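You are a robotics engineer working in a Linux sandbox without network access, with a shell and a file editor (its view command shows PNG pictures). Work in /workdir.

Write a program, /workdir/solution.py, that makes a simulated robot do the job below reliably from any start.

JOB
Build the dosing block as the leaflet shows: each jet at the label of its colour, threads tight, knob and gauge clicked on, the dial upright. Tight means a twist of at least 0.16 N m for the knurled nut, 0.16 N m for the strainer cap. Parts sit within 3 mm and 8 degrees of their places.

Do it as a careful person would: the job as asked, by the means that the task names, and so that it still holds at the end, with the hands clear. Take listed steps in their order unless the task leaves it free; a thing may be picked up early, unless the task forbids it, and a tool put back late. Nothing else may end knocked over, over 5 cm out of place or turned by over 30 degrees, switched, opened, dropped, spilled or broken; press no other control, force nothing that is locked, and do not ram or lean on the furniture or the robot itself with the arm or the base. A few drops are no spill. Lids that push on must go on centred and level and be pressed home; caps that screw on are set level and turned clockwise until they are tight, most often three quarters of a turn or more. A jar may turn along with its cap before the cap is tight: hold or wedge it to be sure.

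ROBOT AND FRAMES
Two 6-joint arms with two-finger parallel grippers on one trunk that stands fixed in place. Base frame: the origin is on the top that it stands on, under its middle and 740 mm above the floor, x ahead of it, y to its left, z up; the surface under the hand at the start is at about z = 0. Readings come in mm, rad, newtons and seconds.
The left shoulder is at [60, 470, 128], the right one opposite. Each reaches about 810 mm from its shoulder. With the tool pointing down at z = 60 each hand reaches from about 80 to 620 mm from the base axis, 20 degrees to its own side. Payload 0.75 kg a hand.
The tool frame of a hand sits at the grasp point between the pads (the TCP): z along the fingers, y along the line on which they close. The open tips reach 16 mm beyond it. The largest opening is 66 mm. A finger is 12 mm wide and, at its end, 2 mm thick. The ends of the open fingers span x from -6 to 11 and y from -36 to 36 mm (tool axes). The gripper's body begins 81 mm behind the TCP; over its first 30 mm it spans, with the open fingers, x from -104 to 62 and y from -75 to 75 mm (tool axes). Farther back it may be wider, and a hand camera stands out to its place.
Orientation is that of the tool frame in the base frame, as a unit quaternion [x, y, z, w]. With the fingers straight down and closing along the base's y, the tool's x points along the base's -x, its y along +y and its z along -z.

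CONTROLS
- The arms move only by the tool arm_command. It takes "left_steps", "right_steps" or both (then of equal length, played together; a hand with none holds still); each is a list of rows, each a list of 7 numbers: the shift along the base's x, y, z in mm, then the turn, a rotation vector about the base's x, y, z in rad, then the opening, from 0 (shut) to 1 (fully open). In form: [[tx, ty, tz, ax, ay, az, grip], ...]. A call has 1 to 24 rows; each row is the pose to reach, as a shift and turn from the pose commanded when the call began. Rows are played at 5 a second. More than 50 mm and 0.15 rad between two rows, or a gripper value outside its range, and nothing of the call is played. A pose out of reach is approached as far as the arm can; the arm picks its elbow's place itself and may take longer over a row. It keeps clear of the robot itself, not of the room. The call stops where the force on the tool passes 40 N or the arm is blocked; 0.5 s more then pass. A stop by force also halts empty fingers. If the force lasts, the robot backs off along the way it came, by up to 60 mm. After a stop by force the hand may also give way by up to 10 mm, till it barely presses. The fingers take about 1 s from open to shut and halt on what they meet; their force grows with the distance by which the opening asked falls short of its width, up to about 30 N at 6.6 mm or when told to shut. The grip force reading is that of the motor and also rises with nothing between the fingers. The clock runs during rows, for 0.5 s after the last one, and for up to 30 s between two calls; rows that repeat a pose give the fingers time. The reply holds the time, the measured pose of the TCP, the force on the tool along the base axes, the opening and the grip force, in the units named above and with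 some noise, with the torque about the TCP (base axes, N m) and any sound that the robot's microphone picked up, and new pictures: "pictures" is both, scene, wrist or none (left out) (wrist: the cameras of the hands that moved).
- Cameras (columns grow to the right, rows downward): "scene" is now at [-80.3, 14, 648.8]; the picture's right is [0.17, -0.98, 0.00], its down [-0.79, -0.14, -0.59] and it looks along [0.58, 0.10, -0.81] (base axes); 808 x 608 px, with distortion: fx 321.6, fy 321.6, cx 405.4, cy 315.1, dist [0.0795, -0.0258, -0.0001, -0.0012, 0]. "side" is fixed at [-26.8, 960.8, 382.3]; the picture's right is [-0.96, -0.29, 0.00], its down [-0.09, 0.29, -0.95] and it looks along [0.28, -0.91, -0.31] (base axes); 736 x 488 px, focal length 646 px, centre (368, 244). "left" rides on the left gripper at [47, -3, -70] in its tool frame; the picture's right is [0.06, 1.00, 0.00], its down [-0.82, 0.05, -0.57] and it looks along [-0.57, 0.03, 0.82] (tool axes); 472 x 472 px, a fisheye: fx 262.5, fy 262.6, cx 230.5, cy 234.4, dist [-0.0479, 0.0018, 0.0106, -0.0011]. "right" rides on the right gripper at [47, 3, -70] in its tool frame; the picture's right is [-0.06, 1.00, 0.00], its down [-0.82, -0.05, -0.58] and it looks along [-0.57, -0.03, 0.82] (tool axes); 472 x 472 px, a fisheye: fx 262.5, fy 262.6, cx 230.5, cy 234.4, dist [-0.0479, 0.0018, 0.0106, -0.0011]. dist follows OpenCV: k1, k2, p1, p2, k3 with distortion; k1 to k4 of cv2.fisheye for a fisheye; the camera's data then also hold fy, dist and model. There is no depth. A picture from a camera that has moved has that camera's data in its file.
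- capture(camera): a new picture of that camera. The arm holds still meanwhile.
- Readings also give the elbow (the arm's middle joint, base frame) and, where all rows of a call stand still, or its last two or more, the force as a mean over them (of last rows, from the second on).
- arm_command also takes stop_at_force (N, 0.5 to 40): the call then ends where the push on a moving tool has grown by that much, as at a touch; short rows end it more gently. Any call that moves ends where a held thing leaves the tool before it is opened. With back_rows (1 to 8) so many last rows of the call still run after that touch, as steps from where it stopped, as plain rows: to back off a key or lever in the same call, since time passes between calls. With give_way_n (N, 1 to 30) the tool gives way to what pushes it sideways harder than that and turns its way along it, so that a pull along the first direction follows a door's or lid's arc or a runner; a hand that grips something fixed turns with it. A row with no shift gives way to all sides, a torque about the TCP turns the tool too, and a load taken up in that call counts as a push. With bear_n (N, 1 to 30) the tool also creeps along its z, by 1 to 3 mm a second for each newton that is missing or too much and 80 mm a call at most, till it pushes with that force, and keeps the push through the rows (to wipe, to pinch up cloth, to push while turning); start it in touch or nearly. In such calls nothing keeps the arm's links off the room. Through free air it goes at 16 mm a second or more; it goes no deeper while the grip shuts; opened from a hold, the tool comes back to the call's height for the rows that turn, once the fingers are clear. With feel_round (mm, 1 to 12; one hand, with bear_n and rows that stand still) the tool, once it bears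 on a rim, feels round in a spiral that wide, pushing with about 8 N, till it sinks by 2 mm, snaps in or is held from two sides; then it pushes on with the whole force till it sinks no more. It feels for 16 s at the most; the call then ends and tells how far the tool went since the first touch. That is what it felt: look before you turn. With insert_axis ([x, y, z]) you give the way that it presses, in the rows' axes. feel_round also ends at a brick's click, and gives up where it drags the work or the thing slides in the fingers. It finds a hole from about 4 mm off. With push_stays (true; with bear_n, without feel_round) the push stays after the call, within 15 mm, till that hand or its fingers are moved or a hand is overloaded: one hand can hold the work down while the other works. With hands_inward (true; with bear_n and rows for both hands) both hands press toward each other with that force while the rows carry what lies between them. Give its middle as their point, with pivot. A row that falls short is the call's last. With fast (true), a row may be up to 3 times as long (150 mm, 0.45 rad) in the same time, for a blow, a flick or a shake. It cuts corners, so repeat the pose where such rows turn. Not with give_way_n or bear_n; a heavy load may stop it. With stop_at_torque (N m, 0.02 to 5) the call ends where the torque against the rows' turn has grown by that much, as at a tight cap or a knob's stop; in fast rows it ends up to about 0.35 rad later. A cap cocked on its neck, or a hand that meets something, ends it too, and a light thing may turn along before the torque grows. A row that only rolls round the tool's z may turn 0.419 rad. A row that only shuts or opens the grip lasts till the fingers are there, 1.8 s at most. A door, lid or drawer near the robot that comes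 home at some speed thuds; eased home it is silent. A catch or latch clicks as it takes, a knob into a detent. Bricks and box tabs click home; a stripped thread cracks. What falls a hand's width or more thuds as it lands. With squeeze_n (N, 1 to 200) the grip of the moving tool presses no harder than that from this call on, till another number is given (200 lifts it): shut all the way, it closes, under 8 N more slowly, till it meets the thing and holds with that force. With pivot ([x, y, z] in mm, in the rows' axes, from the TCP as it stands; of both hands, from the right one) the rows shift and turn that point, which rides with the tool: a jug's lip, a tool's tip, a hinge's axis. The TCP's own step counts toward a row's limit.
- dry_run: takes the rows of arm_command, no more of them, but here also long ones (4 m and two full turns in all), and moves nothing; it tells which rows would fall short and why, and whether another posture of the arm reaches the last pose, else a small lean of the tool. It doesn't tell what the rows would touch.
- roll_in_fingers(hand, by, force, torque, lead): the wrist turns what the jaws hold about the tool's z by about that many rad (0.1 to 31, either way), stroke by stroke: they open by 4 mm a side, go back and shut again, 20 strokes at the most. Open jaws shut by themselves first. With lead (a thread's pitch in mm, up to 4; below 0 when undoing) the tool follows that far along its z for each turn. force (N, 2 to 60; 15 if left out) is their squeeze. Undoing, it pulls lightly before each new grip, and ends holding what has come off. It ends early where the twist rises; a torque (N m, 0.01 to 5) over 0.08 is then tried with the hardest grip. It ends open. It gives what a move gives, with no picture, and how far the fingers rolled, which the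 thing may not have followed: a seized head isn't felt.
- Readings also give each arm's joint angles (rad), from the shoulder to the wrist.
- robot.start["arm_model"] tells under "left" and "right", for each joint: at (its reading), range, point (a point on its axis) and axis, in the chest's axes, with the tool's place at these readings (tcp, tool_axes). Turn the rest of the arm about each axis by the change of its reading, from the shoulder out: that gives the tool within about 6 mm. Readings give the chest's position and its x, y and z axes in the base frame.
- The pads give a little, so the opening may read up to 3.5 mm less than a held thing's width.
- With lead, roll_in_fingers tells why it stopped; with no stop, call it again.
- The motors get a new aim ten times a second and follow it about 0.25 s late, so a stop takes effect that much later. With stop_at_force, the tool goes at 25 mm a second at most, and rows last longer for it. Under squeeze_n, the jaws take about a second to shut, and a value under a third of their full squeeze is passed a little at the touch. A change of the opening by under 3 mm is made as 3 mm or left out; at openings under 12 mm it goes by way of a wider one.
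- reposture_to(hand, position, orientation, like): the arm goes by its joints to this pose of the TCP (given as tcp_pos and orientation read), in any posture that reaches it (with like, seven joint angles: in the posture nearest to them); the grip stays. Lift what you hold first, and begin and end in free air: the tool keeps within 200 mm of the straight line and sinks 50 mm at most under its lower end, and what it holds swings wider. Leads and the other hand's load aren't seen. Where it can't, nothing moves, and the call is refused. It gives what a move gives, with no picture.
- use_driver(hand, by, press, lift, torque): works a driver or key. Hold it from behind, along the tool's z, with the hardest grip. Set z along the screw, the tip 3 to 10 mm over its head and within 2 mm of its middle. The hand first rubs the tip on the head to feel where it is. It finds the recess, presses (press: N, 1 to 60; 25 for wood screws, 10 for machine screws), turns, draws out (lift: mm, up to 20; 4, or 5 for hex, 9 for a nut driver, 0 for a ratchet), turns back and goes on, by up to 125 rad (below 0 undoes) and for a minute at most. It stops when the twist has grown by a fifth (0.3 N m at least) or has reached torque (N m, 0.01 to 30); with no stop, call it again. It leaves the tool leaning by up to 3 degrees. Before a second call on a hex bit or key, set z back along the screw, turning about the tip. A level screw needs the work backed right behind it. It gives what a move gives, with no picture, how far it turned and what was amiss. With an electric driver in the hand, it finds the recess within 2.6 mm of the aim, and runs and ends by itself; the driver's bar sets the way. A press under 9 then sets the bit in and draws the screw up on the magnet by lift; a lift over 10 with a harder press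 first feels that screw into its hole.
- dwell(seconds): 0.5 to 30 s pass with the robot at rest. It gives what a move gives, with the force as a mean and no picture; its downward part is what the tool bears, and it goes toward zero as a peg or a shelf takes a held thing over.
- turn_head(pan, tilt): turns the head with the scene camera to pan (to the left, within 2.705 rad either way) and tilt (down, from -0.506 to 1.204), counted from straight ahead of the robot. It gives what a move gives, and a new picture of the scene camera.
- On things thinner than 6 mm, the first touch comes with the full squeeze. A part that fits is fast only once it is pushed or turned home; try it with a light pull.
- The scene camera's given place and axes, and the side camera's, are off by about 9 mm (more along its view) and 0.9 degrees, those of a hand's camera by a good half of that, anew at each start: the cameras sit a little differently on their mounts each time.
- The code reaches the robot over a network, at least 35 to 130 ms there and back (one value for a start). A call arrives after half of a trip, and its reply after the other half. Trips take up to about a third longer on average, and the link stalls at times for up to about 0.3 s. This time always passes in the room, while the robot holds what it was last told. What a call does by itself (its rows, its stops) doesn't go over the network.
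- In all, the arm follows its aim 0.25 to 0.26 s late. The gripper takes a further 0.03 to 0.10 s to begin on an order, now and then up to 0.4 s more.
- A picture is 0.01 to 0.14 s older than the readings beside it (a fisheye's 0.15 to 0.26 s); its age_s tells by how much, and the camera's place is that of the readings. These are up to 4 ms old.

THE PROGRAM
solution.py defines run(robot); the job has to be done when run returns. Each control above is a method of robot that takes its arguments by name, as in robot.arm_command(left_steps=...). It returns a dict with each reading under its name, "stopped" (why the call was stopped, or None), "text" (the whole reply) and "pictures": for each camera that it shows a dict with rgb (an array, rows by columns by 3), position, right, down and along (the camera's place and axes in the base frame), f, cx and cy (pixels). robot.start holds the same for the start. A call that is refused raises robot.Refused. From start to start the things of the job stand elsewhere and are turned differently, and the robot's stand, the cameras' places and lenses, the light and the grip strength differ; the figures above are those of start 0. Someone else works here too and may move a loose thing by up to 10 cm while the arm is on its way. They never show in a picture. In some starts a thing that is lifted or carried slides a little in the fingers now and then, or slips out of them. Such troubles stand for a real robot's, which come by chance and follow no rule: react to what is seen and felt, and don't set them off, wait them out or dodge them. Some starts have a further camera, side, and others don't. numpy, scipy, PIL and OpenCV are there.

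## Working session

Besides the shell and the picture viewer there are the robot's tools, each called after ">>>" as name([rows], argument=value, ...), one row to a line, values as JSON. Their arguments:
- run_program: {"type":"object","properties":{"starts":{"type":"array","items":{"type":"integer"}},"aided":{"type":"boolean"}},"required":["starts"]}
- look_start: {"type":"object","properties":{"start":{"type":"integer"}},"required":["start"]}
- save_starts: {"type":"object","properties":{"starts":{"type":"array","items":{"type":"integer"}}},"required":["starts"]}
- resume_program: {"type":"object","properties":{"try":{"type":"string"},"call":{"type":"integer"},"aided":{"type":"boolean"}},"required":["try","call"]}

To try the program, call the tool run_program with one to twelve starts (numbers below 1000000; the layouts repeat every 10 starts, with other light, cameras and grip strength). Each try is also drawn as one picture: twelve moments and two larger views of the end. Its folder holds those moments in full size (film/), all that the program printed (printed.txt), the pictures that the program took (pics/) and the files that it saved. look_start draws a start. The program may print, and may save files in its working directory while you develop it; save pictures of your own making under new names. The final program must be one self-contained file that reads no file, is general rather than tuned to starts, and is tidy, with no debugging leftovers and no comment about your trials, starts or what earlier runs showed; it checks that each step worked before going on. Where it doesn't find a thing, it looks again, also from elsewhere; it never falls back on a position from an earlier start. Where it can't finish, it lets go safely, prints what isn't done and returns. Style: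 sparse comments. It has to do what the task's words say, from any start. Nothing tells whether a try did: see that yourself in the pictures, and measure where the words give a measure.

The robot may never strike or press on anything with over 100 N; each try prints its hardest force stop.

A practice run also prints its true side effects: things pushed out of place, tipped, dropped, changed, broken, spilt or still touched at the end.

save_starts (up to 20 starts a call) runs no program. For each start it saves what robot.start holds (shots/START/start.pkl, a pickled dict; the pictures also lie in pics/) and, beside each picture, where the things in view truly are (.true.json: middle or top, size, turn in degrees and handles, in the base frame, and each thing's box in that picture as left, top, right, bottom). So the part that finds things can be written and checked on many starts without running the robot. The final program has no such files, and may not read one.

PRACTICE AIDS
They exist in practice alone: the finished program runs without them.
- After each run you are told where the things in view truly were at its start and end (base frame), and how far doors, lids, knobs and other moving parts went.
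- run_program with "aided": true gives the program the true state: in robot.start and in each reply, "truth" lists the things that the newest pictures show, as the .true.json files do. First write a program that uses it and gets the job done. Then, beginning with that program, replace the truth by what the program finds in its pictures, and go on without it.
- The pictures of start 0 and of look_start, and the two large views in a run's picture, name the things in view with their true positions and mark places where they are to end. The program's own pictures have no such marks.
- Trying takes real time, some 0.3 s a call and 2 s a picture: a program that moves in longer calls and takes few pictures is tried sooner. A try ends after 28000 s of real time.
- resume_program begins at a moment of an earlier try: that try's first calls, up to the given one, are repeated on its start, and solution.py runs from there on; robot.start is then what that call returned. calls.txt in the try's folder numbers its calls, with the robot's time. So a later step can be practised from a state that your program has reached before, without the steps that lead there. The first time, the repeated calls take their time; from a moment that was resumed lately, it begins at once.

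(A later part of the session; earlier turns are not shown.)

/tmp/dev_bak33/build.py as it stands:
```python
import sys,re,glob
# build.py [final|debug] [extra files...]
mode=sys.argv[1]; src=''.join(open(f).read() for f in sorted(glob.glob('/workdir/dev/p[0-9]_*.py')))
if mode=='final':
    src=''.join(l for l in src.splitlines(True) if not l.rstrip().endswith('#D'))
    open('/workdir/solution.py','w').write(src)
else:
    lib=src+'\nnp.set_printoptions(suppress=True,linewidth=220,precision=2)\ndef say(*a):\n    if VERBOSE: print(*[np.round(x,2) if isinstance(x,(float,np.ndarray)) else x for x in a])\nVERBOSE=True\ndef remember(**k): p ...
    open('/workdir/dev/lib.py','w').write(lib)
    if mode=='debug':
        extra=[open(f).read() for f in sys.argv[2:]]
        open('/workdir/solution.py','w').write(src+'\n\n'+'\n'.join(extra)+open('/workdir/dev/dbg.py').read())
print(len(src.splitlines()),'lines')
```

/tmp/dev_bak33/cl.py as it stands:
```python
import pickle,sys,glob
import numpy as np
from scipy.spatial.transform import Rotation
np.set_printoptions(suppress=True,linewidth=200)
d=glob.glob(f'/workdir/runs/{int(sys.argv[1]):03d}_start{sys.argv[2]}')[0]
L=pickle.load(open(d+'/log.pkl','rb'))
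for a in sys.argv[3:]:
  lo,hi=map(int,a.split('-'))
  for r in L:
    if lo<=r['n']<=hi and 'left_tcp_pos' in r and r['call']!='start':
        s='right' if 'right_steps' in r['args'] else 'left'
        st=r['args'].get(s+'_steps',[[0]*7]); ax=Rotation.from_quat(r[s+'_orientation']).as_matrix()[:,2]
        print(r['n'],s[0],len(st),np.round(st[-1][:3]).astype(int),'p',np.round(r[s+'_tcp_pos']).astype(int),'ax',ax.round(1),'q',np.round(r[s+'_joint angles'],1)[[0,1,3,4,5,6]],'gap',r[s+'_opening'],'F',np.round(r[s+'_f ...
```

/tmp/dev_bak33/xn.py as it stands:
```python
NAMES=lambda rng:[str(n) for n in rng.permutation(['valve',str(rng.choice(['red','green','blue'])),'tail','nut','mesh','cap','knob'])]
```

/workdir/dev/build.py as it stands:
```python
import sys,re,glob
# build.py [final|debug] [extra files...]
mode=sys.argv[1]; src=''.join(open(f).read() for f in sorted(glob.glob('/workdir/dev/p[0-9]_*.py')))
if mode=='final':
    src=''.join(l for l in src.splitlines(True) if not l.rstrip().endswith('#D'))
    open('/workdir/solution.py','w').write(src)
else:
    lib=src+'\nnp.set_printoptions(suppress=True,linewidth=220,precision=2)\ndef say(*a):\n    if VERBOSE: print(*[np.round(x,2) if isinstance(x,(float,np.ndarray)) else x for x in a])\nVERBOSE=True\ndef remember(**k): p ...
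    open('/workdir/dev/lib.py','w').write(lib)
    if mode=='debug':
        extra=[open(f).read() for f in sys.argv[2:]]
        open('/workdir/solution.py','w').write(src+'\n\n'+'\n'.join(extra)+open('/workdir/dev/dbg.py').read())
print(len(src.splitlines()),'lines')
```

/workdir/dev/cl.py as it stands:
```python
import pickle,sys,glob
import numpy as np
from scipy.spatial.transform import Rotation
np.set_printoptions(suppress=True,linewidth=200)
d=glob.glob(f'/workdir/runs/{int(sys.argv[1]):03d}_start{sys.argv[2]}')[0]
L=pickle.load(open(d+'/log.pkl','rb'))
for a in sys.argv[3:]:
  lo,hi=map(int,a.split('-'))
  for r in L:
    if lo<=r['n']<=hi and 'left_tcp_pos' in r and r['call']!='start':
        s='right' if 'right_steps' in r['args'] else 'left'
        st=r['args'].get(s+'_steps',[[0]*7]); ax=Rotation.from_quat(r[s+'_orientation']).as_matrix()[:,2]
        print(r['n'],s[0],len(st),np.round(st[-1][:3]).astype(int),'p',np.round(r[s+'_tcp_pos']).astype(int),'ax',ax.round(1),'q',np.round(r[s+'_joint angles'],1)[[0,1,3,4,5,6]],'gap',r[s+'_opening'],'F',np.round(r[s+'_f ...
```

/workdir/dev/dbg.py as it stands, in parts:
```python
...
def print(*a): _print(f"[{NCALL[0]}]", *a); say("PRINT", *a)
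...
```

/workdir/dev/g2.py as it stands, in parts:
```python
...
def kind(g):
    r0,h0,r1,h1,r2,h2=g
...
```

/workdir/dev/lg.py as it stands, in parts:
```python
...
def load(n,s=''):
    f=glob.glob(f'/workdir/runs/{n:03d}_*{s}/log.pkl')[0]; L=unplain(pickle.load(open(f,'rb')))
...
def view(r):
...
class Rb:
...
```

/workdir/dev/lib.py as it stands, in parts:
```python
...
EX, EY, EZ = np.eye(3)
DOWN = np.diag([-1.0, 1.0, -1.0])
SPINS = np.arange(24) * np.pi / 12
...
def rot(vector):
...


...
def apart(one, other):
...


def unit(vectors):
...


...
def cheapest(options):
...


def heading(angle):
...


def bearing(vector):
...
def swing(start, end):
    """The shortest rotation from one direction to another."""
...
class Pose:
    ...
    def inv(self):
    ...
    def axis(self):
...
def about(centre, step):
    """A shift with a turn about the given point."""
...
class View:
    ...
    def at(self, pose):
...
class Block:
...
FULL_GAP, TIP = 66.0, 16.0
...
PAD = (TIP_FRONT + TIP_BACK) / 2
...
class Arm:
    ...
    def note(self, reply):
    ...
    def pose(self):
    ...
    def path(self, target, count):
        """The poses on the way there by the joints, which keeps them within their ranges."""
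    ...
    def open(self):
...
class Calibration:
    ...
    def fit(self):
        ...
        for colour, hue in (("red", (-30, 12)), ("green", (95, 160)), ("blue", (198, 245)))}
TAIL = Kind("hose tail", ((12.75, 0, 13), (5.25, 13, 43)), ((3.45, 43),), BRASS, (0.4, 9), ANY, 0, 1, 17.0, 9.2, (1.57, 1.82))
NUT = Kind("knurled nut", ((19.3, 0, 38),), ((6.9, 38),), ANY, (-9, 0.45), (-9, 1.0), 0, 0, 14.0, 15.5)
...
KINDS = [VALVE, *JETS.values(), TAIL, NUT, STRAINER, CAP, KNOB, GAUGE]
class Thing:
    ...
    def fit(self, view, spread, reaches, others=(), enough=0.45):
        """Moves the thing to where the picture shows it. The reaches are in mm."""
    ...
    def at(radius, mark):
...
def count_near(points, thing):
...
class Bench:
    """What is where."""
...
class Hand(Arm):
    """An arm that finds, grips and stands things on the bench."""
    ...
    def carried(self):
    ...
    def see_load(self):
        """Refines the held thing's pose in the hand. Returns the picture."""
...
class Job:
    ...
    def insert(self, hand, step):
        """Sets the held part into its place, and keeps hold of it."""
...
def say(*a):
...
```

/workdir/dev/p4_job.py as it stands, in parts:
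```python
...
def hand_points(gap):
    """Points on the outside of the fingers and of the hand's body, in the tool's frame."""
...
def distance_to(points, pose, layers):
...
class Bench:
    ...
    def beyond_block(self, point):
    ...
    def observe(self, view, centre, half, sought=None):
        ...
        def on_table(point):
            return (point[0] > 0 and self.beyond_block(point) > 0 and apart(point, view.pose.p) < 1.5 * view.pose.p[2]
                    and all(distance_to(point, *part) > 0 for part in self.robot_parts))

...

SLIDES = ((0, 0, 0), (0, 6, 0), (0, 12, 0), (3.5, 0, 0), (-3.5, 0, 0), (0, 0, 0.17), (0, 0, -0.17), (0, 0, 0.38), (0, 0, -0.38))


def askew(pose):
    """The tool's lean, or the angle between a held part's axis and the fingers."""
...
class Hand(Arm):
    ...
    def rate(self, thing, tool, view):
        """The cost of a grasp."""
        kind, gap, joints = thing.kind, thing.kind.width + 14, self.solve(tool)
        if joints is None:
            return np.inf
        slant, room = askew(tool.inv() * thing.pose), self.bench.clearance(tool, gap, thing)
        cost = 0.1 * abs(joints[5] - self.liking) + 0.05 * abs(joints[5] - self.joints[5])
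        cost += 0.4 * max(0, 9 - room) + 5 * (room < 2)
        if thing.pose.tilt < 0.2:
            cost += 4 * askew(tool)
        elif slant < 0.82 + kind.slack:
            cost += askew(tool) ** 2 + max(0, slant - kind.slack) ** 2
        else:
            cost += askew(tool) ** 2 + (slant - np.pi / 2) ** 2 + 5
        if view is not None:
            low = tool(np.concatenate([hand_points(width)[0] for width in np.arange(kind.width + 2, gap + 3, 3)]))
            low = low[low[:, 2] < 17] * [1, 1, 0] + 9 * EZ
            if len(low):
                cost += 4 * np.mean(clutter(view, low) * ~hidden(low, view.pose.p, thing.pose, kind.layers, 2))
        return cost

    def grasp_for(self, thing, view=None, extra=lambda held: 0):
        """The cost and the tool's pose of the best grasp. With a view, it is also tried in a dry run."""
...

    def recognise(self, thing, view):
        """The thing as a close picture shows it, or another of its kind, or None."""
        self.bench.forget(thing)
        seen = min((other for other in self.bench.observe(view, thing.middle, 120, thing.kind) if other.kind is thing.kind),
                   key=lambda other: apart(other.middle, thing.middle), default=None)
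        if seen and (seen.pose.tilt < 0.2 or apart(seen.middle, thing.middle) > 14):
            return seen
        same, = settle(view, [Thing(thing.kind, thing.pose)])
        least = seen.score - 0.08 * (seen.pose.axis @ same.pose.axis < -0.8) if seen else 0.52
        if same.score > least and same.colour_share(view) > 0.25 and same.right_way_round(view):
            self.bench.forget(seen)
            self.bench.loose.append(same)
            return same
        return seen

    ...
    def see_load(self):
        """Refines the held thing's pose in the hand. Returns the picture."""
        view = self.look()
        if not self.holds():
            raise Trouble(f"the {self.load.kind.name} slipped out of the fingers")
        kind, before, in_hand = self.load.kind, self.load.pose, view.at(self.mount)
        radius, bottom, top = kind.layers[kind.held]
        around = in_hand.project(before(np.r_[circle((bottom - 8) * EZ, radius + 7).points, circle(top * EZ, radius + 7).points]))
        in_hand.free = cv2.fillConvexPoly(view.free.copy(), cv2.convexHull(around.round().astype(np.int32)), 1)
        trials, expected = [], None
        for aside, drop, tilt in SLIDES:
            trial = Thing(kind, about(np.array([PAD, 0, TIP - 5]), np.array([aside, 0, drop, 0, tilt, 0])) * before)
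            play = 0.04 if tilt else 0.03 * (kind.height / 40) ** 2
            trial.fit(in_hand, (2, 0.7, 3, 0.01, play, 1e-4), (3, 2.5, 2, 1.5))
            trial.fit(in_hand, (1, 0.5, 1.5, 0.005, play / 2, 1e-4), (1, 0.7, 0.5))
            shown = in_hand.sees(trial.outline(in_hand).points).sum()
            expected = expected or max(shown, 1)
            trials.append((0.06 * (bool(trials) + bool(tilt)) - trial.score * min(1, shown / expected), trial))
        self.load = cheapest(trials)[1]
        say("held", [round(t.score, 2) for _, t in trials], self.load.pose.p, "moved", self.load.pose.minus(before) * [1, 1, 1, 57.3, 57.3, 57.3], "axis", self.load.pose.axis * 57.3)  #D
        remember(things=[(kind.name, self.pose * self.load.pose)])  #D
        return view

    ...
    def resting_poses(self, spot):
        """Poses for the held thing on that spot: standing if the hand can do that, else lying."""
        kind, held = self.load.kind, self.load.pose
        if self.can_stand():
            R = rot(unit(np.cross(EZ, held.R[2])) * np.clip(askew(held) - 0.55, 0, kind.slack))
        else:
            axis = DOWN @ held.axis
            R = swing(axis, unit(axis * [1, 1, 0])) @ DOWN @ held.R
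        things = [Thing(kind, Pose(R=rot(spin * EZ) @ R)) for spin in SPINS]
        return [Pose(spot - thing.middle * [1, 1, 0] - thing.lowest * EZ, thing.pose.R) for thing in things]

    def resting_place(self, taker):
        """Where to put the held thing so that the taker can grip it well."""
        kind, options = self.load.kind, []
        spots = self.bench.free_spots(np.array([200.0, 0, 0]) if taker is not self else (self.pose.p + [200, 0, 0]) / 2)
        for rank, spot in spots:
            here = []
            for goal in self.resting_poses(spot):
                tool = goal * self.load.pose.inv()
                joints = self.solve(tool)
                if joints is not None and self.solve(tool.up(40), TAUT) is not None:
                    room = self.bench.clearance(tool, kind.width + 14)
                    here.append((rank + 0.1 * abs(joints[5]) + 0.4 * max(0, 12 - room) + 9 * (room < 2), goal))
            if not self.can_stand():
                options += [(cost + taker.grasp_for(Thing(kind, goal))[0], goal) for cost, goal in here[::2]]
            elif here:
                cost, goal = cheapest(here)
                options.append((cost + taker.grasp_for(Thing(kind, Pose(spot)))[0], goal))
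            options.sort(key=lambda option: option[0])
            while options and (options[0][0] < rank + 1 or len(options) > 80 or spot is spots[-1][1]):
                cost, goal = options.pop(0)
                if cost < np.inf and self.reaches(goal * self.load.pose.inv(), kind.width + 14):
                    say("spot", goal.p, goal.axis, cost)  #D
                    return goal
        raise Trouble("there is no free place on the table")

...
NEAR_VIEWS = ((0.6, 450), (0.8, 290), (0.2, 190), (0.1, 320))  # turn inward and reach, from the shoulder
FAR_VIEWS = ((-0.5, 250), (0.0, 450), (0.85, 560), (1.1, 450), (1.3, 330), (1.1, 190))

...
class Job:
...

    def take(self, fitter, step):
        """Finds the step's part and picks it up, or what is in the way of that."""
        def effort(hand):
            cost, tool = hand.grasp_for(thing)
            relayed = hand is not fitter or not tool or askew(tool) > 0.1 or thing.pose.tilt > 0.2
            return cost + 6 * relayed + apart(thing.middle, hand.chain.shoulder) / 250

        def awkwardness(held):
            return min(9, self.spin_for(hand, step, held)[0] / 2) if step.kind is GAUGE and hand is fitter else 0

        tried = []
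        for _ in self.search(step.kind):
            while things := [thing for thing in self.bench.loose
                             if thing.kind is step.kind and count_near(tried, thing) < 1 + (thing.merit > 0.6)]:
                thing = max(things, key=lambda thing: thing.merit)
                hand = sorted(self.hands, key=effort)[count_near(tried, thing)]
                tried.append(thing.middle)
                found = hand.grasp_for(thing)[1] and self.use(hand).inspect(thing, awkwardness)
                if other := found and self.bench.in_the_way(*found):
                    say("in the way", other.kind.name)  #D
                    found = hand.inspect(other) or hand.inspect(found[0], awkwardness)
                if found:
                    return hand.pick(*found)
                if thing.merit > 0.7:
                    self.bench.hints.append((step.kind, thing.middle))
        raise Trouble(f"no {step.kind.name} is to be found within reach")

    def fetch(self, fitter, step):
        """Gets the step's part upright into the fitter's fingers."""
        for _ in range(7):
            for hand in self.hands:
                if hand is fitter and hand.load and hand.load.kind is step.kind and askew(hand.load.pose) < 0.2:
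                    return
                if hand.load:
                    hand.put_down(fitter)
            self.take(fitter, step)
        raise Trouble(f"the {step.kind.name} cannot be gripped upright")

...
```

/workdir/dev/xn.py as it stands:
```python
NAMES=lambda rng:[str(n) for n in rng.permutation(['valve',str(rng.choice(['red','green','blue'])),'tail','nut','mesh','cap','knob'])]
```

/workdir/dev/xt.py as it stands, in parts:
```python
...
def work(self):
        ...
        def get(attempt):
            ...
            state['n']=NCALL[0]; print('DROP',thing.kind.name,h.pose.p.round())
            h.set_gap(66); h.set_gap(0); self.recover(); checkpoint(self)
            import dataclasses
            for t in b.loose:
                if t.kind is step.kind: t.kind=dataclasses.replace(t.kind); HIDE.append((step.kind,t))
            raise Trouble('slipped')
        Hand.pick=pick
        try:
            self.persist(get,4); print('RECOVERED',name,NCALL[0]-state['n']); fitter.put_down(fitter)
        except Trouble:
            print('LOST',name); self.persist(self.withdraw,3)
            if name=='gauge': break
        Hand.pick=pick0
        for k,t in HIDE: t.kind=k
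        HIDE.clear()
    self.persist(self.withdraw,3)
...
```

```bash
cd /workdir/dev; python - <<'E'
def sub(f,a,b):
    s=open(f).read(); assert s.count(a)==1,(f,a,s.count(a)); open(f,'w').write(s.replace(a,b))
import glob
def where(a): 
    fs=[f for f in sorted(glob.glob('p[0-9]_*.py')) if a in open(f).read()]; assert len(fs)==1,(a,fs); return fs[0]
def rep(a,b): sub(where(a),a,b)
rep("17.0, 9.2, (1.57, 1.82))","17.0, 9.2, (1.57, 1.86))")
rep("return (point[0] > 0 and self.beyond_block(point) > 0 and apart(point, view.pose.p) < 1.5 * view.pose.p[2]\n                    and all(",
    "return (point[0] > 0 and abs(point[1]) < 580 and self.beyond_block(point) > 0\n                    and apart(point, view.pose.p) < 1.5 * view.pose.p[2]\n                    and all(")
rep("FAR_VIEWS = ((-0.5, 250), (0.0, 450),","FAR_VIEWS = ((0.0, 240), (0.0, 450),")
rep("""            cost += askew(tool) ** 2 + (slant - np.pi / 2) ** 2 + 5
""","""            cost += askew(tool) ** 2 + (slant - np.pi / 2) ** 2 + 5
        if thing.pose.tilt >= 0.2 and kind.width < 2 * kind.radius:
            cost += 8 * (distance_to(tool(hand_points(kind.width + 2)[0]), thing.pose, kind.layers).min() == 0)
""")
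rep("""    def recognise(self, thing, view):""","""    def effort(self, thing, relayed=False):
        \"\"\"The cost of picking the thing up, which is higher if it then has to be put down again.\"\"\"
        cost, tool = self.grasp_for(thing)
        return cost + 6 * (relayed or not tool or askew(tool) > 0.1 or thing.pose.tilt > 0.2)

    def recognise(self, thing, view):""")
rep("options.append((cost + taker.grasp_for(Thing(kind, Pose(spot)))[0], goal))","options.append((cost + taker.effort(Thing(kind, Pose(spot))), goal))")
rep("""            axis = DOWN @ held.axis
            R = swing(axis, unit(axis * [1, 1, 0])) @ DOWN @ held.R
""","""            axis, lean = DOWN @ held.axis, max(kind.leans)
            R = swing(axis, np.sin(lean) * heading(bearing(axis)) + np.cos(lean) * EZ) @ DOWN @ held.R
""")
rep("""    def take(self, fitter, step):
        \"\"\"Finds the step's part and picks it up, or what is in the way of that.\"\"\"
        def effort(hand):
            cost, tool = hand.grasp_for(thing)
            relayed = hand is not fitter or not tool or askew(tool) > 0.1 or thing.pose.tilt > 0.2
            return cost + 6 * relayed + apart(thing.middle, hand.chain.shoulder) / 250
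""","""    def take(self, fitter, step, handed):
        \"\"\"Finds the step's part and picks it up, or what is in the way of that.
        The more often it has been handed on, the more the fitter is preferred.\"\"\"
        def effort(hand):
            helper = hand is not fitter
            return hand.effort(thing, helper) + 2 * handed * helper + apart(thing.middle, hand.chain.shoulder) / 250
""")
rep("""        for _ in range(7):
            for hand in self.hands:
                if hand is fitter and hand.load""","""        for handed in range(7):
            for hand in self.hands:
                if hand is fitter and hand.load""")
rep("self.take(fitter, step)","self.take(fitter, step, handed)")
rep("""(0, 0, 0.38), (0, 0, -0.38))
""","""(0, 0, 0.38), (0, 0, -0.38))
SWINGS = tuple((0, 0, sign * tilt) for tilt in np.arange(0.6, 1.7, 0.15) for sign in (1, -1))
""")
rep("""        for aside, drop, tilt in SLIDES:
""","""        for aside, drop, tilt in SLIDES + SWINGS:
            if len(trials) == len(SLIDES) and cheapest(trials)[1].score > 0.45:
                break
""")
E
grep -n "def put_down" -A28 p4_job.py | cut -c1-150
```

```text
386:    def put_down(self, taker):
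387-        self.rise(CRUISE)
388-        for _ in range(3):
389-            goal = self.resting_place(taker)
390-            self.travel(goal.up(35) * self.load.pose.inv())
391-            view = self.see_load()
392-            carried = self.carried
393-            others = [thing for thing in self.bench.observe(view, goal.p, 60) if apart(thing.middle, goal.p) < 45]
394-            for thing in others:
395-                if thing.kind is carried.kind or hidden(thing.middle[None], view.pose.p, carried.pose, carried.kind.layers, 4)[0]:
396-                    self.bench.forget(thing)
397-            if not any(thing in self.bench.loose for thing in others):
398-                break
399-        held = self.load.pose
400-        if not self.approach(goal.up(9) * held.inv(), held.p):
401-            self.lower(goal.up(-9) * held.inv(), held.p, push=2.5, stride=1.5)
402-        if self.carried.lowest > 14:
403-            self.bench.misses.append(goal.p)
404-            raise Trouble(f"the {self.load.kind.name} does not come down on the table")
405-        thing = self.release()
406-        self.bench.loose.append(thing)
407-        say("put down", thing.pose.p, thing.pose.axis * 57.3)  #D
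408-
409-
410-# ---------------------------------------------------------------- the job
411-
412-WRIST_END, LEAD, THREAD, TIGHT = 2.55, 1.5, 17.0, 0.23
413-NEAR_VIEWS = ((0.6, 450), (0.8, 290), (0.2, 190), (0.1, 320))  # turn inward and reach, from the shoulder
414-FAR_VIEWS = ((0.0, 240), (0.0, 450), (0.85, 560), (1.1, 450), (1.3, 330), (1.1, 190))
```

```bash
cd /workdir/dev; cat > ed.py <<'E'
import glob
def rep(a,b):
    fs=[f for f in sorted(glob.glob('/workdir/dev/p[0-9]_*.py')) if a in open(f).read()]; assert len(fs)==1,(a,fs)
    s=open(fs[0]).read(); assert s.count(a)==1,(a,s.count(a)); open(fs[0],'w').write(s.replace(a,b))
E
python - <<'E'
from ed import rep
rep("""            if len(trials) == len(SLIDES) and cheapest(trials)[1].score > 0.45:
                break
""","")
rep("""            trials.append((0.06 * (bool(trials) + bool(tilt)) - trial.score * min(1, shown / expected), trial))
""","""            doubt = 0.06 * (bool(trials) + bool(tilt)) + 0.12 * (abs(tilt) > 0.5)
            trials.append((doubt - trial.score * min(1, shown / expected), trial))
""")
rep("""            if not any(thing in self.bench.loose for thing in others):
                break
        held = self.load.pose
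""","""            if carried.pose.axis @ goal.axis > 0.98 and not any(thing in self.bench.loose for thing in others):
                break
        held = self.load.pose
""")
rep("say(\"held\", [round(t.score, 2) for _, t in trials],","say(\"held\", [round(t.score, 2) for _, t in trials[:9]], round(max(t.score for _, t in trials[9:]), 2),")
E
python build.py lib; export OMP_NUM_THREADS=1 OPENBLAS_NUM_THREADS=1
cat > th.py <<'E'
from lg import *
import lib,time
lib.VERBOSE=False
def test(run,st,only=None):
    L=load(run,f'start{st}'); out=[]
    for r in L:
        if 'cam' in r and r.get('things') and len(r['things'])==1 and r[r['side']+'_opening']<46 and r[r['side']+'_grip_force']>3 and (only is None or r['n'] in only):
            h=Hand.__new__(Hand); h.mount=r['mount']; h.gap=r[r['side']+'_opening']; v=view(r); h.look=lambda:v
            Hand.pose=property(lambda s:r['tool'])
            n,p=r['things'][0]; k=[k for k in KINDS if k.name==n][0]; b=r['tool'].inv()*p; h.load=Thing(k,b)
            t=time.time(); h.see_load(); out.append((r['n'],n,round(h.load.score,2),round(float(np.degrees(np.arccos(min(1,h.load.pose.axis@b.axis))))),round(time.time()-t,2)))
    return out
if __name__=='__main__':
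    print(test(34,65,(1127,1136,1145,1155,1164)))
    for st in range(60,70):
        o=test(33,st); print(st,len(o),[x for x in o if x[3]>4],max(x[4] for x in o))
E
timeout 550 python th.py
```

```text
1867 lines
[(1127, 'hose tail', 0.2, 0, 0.22), (1136, 'hose tail', 0.22, 0, 0.23), (1145, 'hose tail', 0.16, 1, 0.22), (1155, 'hose tail', 0.29, 2, 0.22)]
60 23 [(278, 'red jet', 0.71, 6, 0.2)] 2.13
61 23 [] 2.21
62 23 [] 2.28
63 23 [(240, 'blue jet', 0.81, 6, 0.24), (278, 'red jet', 0.82, 6, 0.24)] 2.29
64 23 [] 2.12
65 23 [(986, 'mesh strainer', 0.75, 6, 0.22)] 2.07
66 23 [] 2.33
67 24 [] 1.94
68 23 [] 2.14
69 22 [] 2.28
```

```bash
cd /workdir/dev; export OMP_NUM_THREADS=1 OPENBLAS_NUM_THREADS=1; cat > /tmp/q.py <<'E'
import sys; sys.path.insert(0,'/workdir/dev')
from lg import *
import lib
L=load(34,'start65'); r=[r for r in L if r['n']==1127][0]; r0=[r for r in L if r['n']==1090][0]
h=Hand.__new__(Hand); h.mount=r['mount']; h.gap=10.3; v=view(r); h.look=lambda:v
Hand.pose=property(lambda s:r['tool'])
b=r0['tool'].inv()*r0['things'][0][1]; print(b.p,b.axis); h.load=Thing(TAIL,b); h.see_load()
ih=v.at(h.mount); ih.free=np.ones_like(ih.free)
res=[]
for t in np.arange(-2,2,0.1):
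  for dz in (-8,-4,0,4,8):
    th=Thing(TAIL,about(np.array([PAD,0,TIP-5]),np.array([0,0,dz,0,t,0]))*b); th.fit(ih,(2,0.7,3,0.01,0.04,1e-4),(3,2.5,2,1.5)); th.fit(ih,(1,.5,1.5,.005,.02,1e-4),(1,.7,.5)); res.append((round(th.score,2),round(t,1),dz,th.pose.p.round(1),th.pose.axis.round(2)))
for x in sorted(res,key=lambda x:-x[0])[:8]: print(x)
E
timeout 300 python /tmp/q.py; python cl.py 34 65 1119-1126
```

```text
[30.4   0.11  0.66] [-0.96  0.    0.27]
held [0.12, 0.13, 0.2, 0.13, 0.1, 0.14, 0.13, 0.18, 0.12] 0.4 [30.84  0.47 12.51] moved [ 0.44  0.35 11.86 -0.18  2.26 -0.  ] axis [-54.51   0.1   17.68]
(0.77, np.float64(-2.0), 4, array([-0.6, -0.4, 54. ]), array([ 0.02,  0.01, -1.  ]))
(0.77, np.float64(-1.9), 8, array([-0.8, -0.3, 54.7]), array([ 0.01,  0.01, -1.  ]))
(0.77, np.float64(-1.8), 0, array([-0.5, -0.3, 53.6]), array([ 0.02,  0.01, -1.  ]))
(0.76, np.float64(-1.8), 4, array([-0.7, -0.3, 54.3]), array([ 0.02,  0.01, -1.  ]))
(0.75, np.float64(-1.9), 4, array([-0.7, -0.3, 54.1]), array([ 0.02,  0.01, -1.  ]))
(0.74, np.float64(-1.9), 0, array([-0.7, -0.3, 54. ]), array([ 0.02,  0.01, -1.  ]))
(0.71, np.float64(-2.0), 0, array([-0.4, -0.3, 53. ]), array([ 0.03,  0.01, -1.  ]))
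(0.61, np.float64(-2.0), 8, array([-0.5, -0.4, 52.5]), array([ 0.08,  0.01, -1.  ]))
1119 l 1 [0 0 1] p [205 227  15] ax [ 0.  0. -1.] q [ 1.   0.   2.3 -0.   0.8  1. ] gap 24.0 F [1 2 8]  
1120 l 1 [0 0 1] p [205 227  15] ax [ 0.  0. -1.] q [ 1.   0.   2.3 -0.   0.8  1. ] gap 24.0 F [2 1 4]  
1121 l 3 [0 0 0] p [205 227  15] ax [ 0.  0. -1.] q [ 1.   0.   2.3 -0.   0.8  0.9] gap 10.5 F [0 0 3]  
1122 l 4 [ 0 -1 45] p [202 230  54] ax [-0.  0. -1.] q [ 1.  -0.1  2.3 -0.   1.   0.9] gap 10.8 F [ 1  0 -6]  
1123 l 5 [ -1  -2 124] p [204 226 176] ax [-0.  0. -1.] q [ 1.  -0.2  2.  -0.   1.4  0.9] gap 10.3 F [ 1 -1 -5]  
1125 l 3 [-27  -7   2] p [177 216 184] ax [ 0.3  0.  -1. ] q [ 1.3 -0.3  2.1 -0.3  1.3  1.4] gap 10.3 F [ 1 -6  2]  
1126 l 5 [   2    5 -126] p [178 223  63] ax [ 0.3  0.  -1. ] q [ 1.3 -0.1  2.4 -0.4  0.9  1.5] gap 10.3 F [-1 -1  3]  
```

```bash
cd /workdir/dev; export OMP_NUM_THREADS=1 OPENBLAS_NUM_THREADS=1; python - <<'E'
from ed import rep
rep("np.arange(0.6, 1.7, 0.15)","np.arange(0.6, 2.2, 0.15)")
E
python build.py lib; timeout 300 python /tmp/q.py | head -2; sed -n '/^def grasps/,/^class Hand/p' lib.py | head -30 >/dev/null
cat > /tmp/q2.py <<'E'
import sys; sys.path.insert(0,'/workdir/dev')
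from lg import *
import lib
lib.VERBOSE=False
L=load(34,'start65'); st=L[0]
h=Hand(Rb(st),'left'); r=[r for r in L if r['n']==1110][0]; h.errors=r['errors']; h.note(r)
h.bench=Bench(Block(Pose([331,98,0],rot(np.radians(-83)*EZ)),('green','blue','red')),[h])
for spot in ((200,225),(160,100),(200,-20)):
  row=[]
  for a in SPINS[::2]:
    R=rot(a*EZ)@rot(1.86*EY); t=Thing(TAIL,Pose(R=R)); t=Thing(TAIL,Pose(np.r_[spot,2]-t.middle*[1,1,0]-t.lowest*EZ,R))
    c,tool=h.grasp_for(t); row.append((round(c,1),tool and round(askew(tool.inv()*t.pose),2)))
  print(spot,[(float(a),b and float(b)) for a,b in row])
E
timeout 300 python /tmp/q2.py
```

```text
1867 lines
[30.4   0.11  0.66] [-0.96  0.    0.27]
held [0.12, 0.13, 0.2, 0.13, 0.1, 0.14, 0.13, 0.18, 0.12] 0.77 [-0.49 -0.35 53.63] moved [ -30.89   -0.46   52.97    0.36 -106.8    -0.46] axis [  1.09   0.55 -57.29]
(200, 225) [(5.2, 1.86), (3.0, 0.96), (2.1, 0.96), (2.1, 0.96), (1.7, 0.96), (2.0, 0.96), (2.0, 0.96), (2.0, 0.96), (2.0, 0.96), (2.9, 0.96), (5.1, 1.86), (5.2, 1.86)]
(160, 100) [(5.2, 1.86), (5.3, 1.51), (2.9, 0.96), (2.1, 0.96), (2.0, 0.96), (1.9, 0.96), (3.5, 0.96), (2.0, 0.96), (2.4, 0.96), (2.0, 0.96), (5.1, 1.86), (3.0, 0.96)]
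(200, -20) [(5.2, 1.86), (5.3, 1.51), (5.3, 1.86), (2.9, 0.96), (2.0, 0.96), (1.9, 0.96), (1.9, 0.96), (1.9, 0.96), (5.3, 1.86), (5.2, 1.86), (5.1, 1.86), (5.2, 1.86)]
```

```bash
cd /workdir/dev; python - <<'E'
from ed import rep
rep("""        if thing.pose.tilt >= 0.2 and kind.width < 2 * kind.radius:
            cost += 8 * (distance_to(tool(hand_points(kind.width + 2)[0]), thing.pose, kind.layers).min() == 0)
""","""        if 1.2 < thing.pose.tilt < 2.0:
            shut = tool(hand_points(kind.width + 2)[0])
            cost += 8 * (distance_to(shut, thing.pose, kind.layers).min() == 0)
            cost += 9 * askew(tool) * bool(count_near(self.bench.misses, thing))
""")
E
sed -i 's/self.persist(get,4)/self.persist(get,5)/' xt.py; python build.py debug xn.py xt.py
```

```text
1869 lines
```

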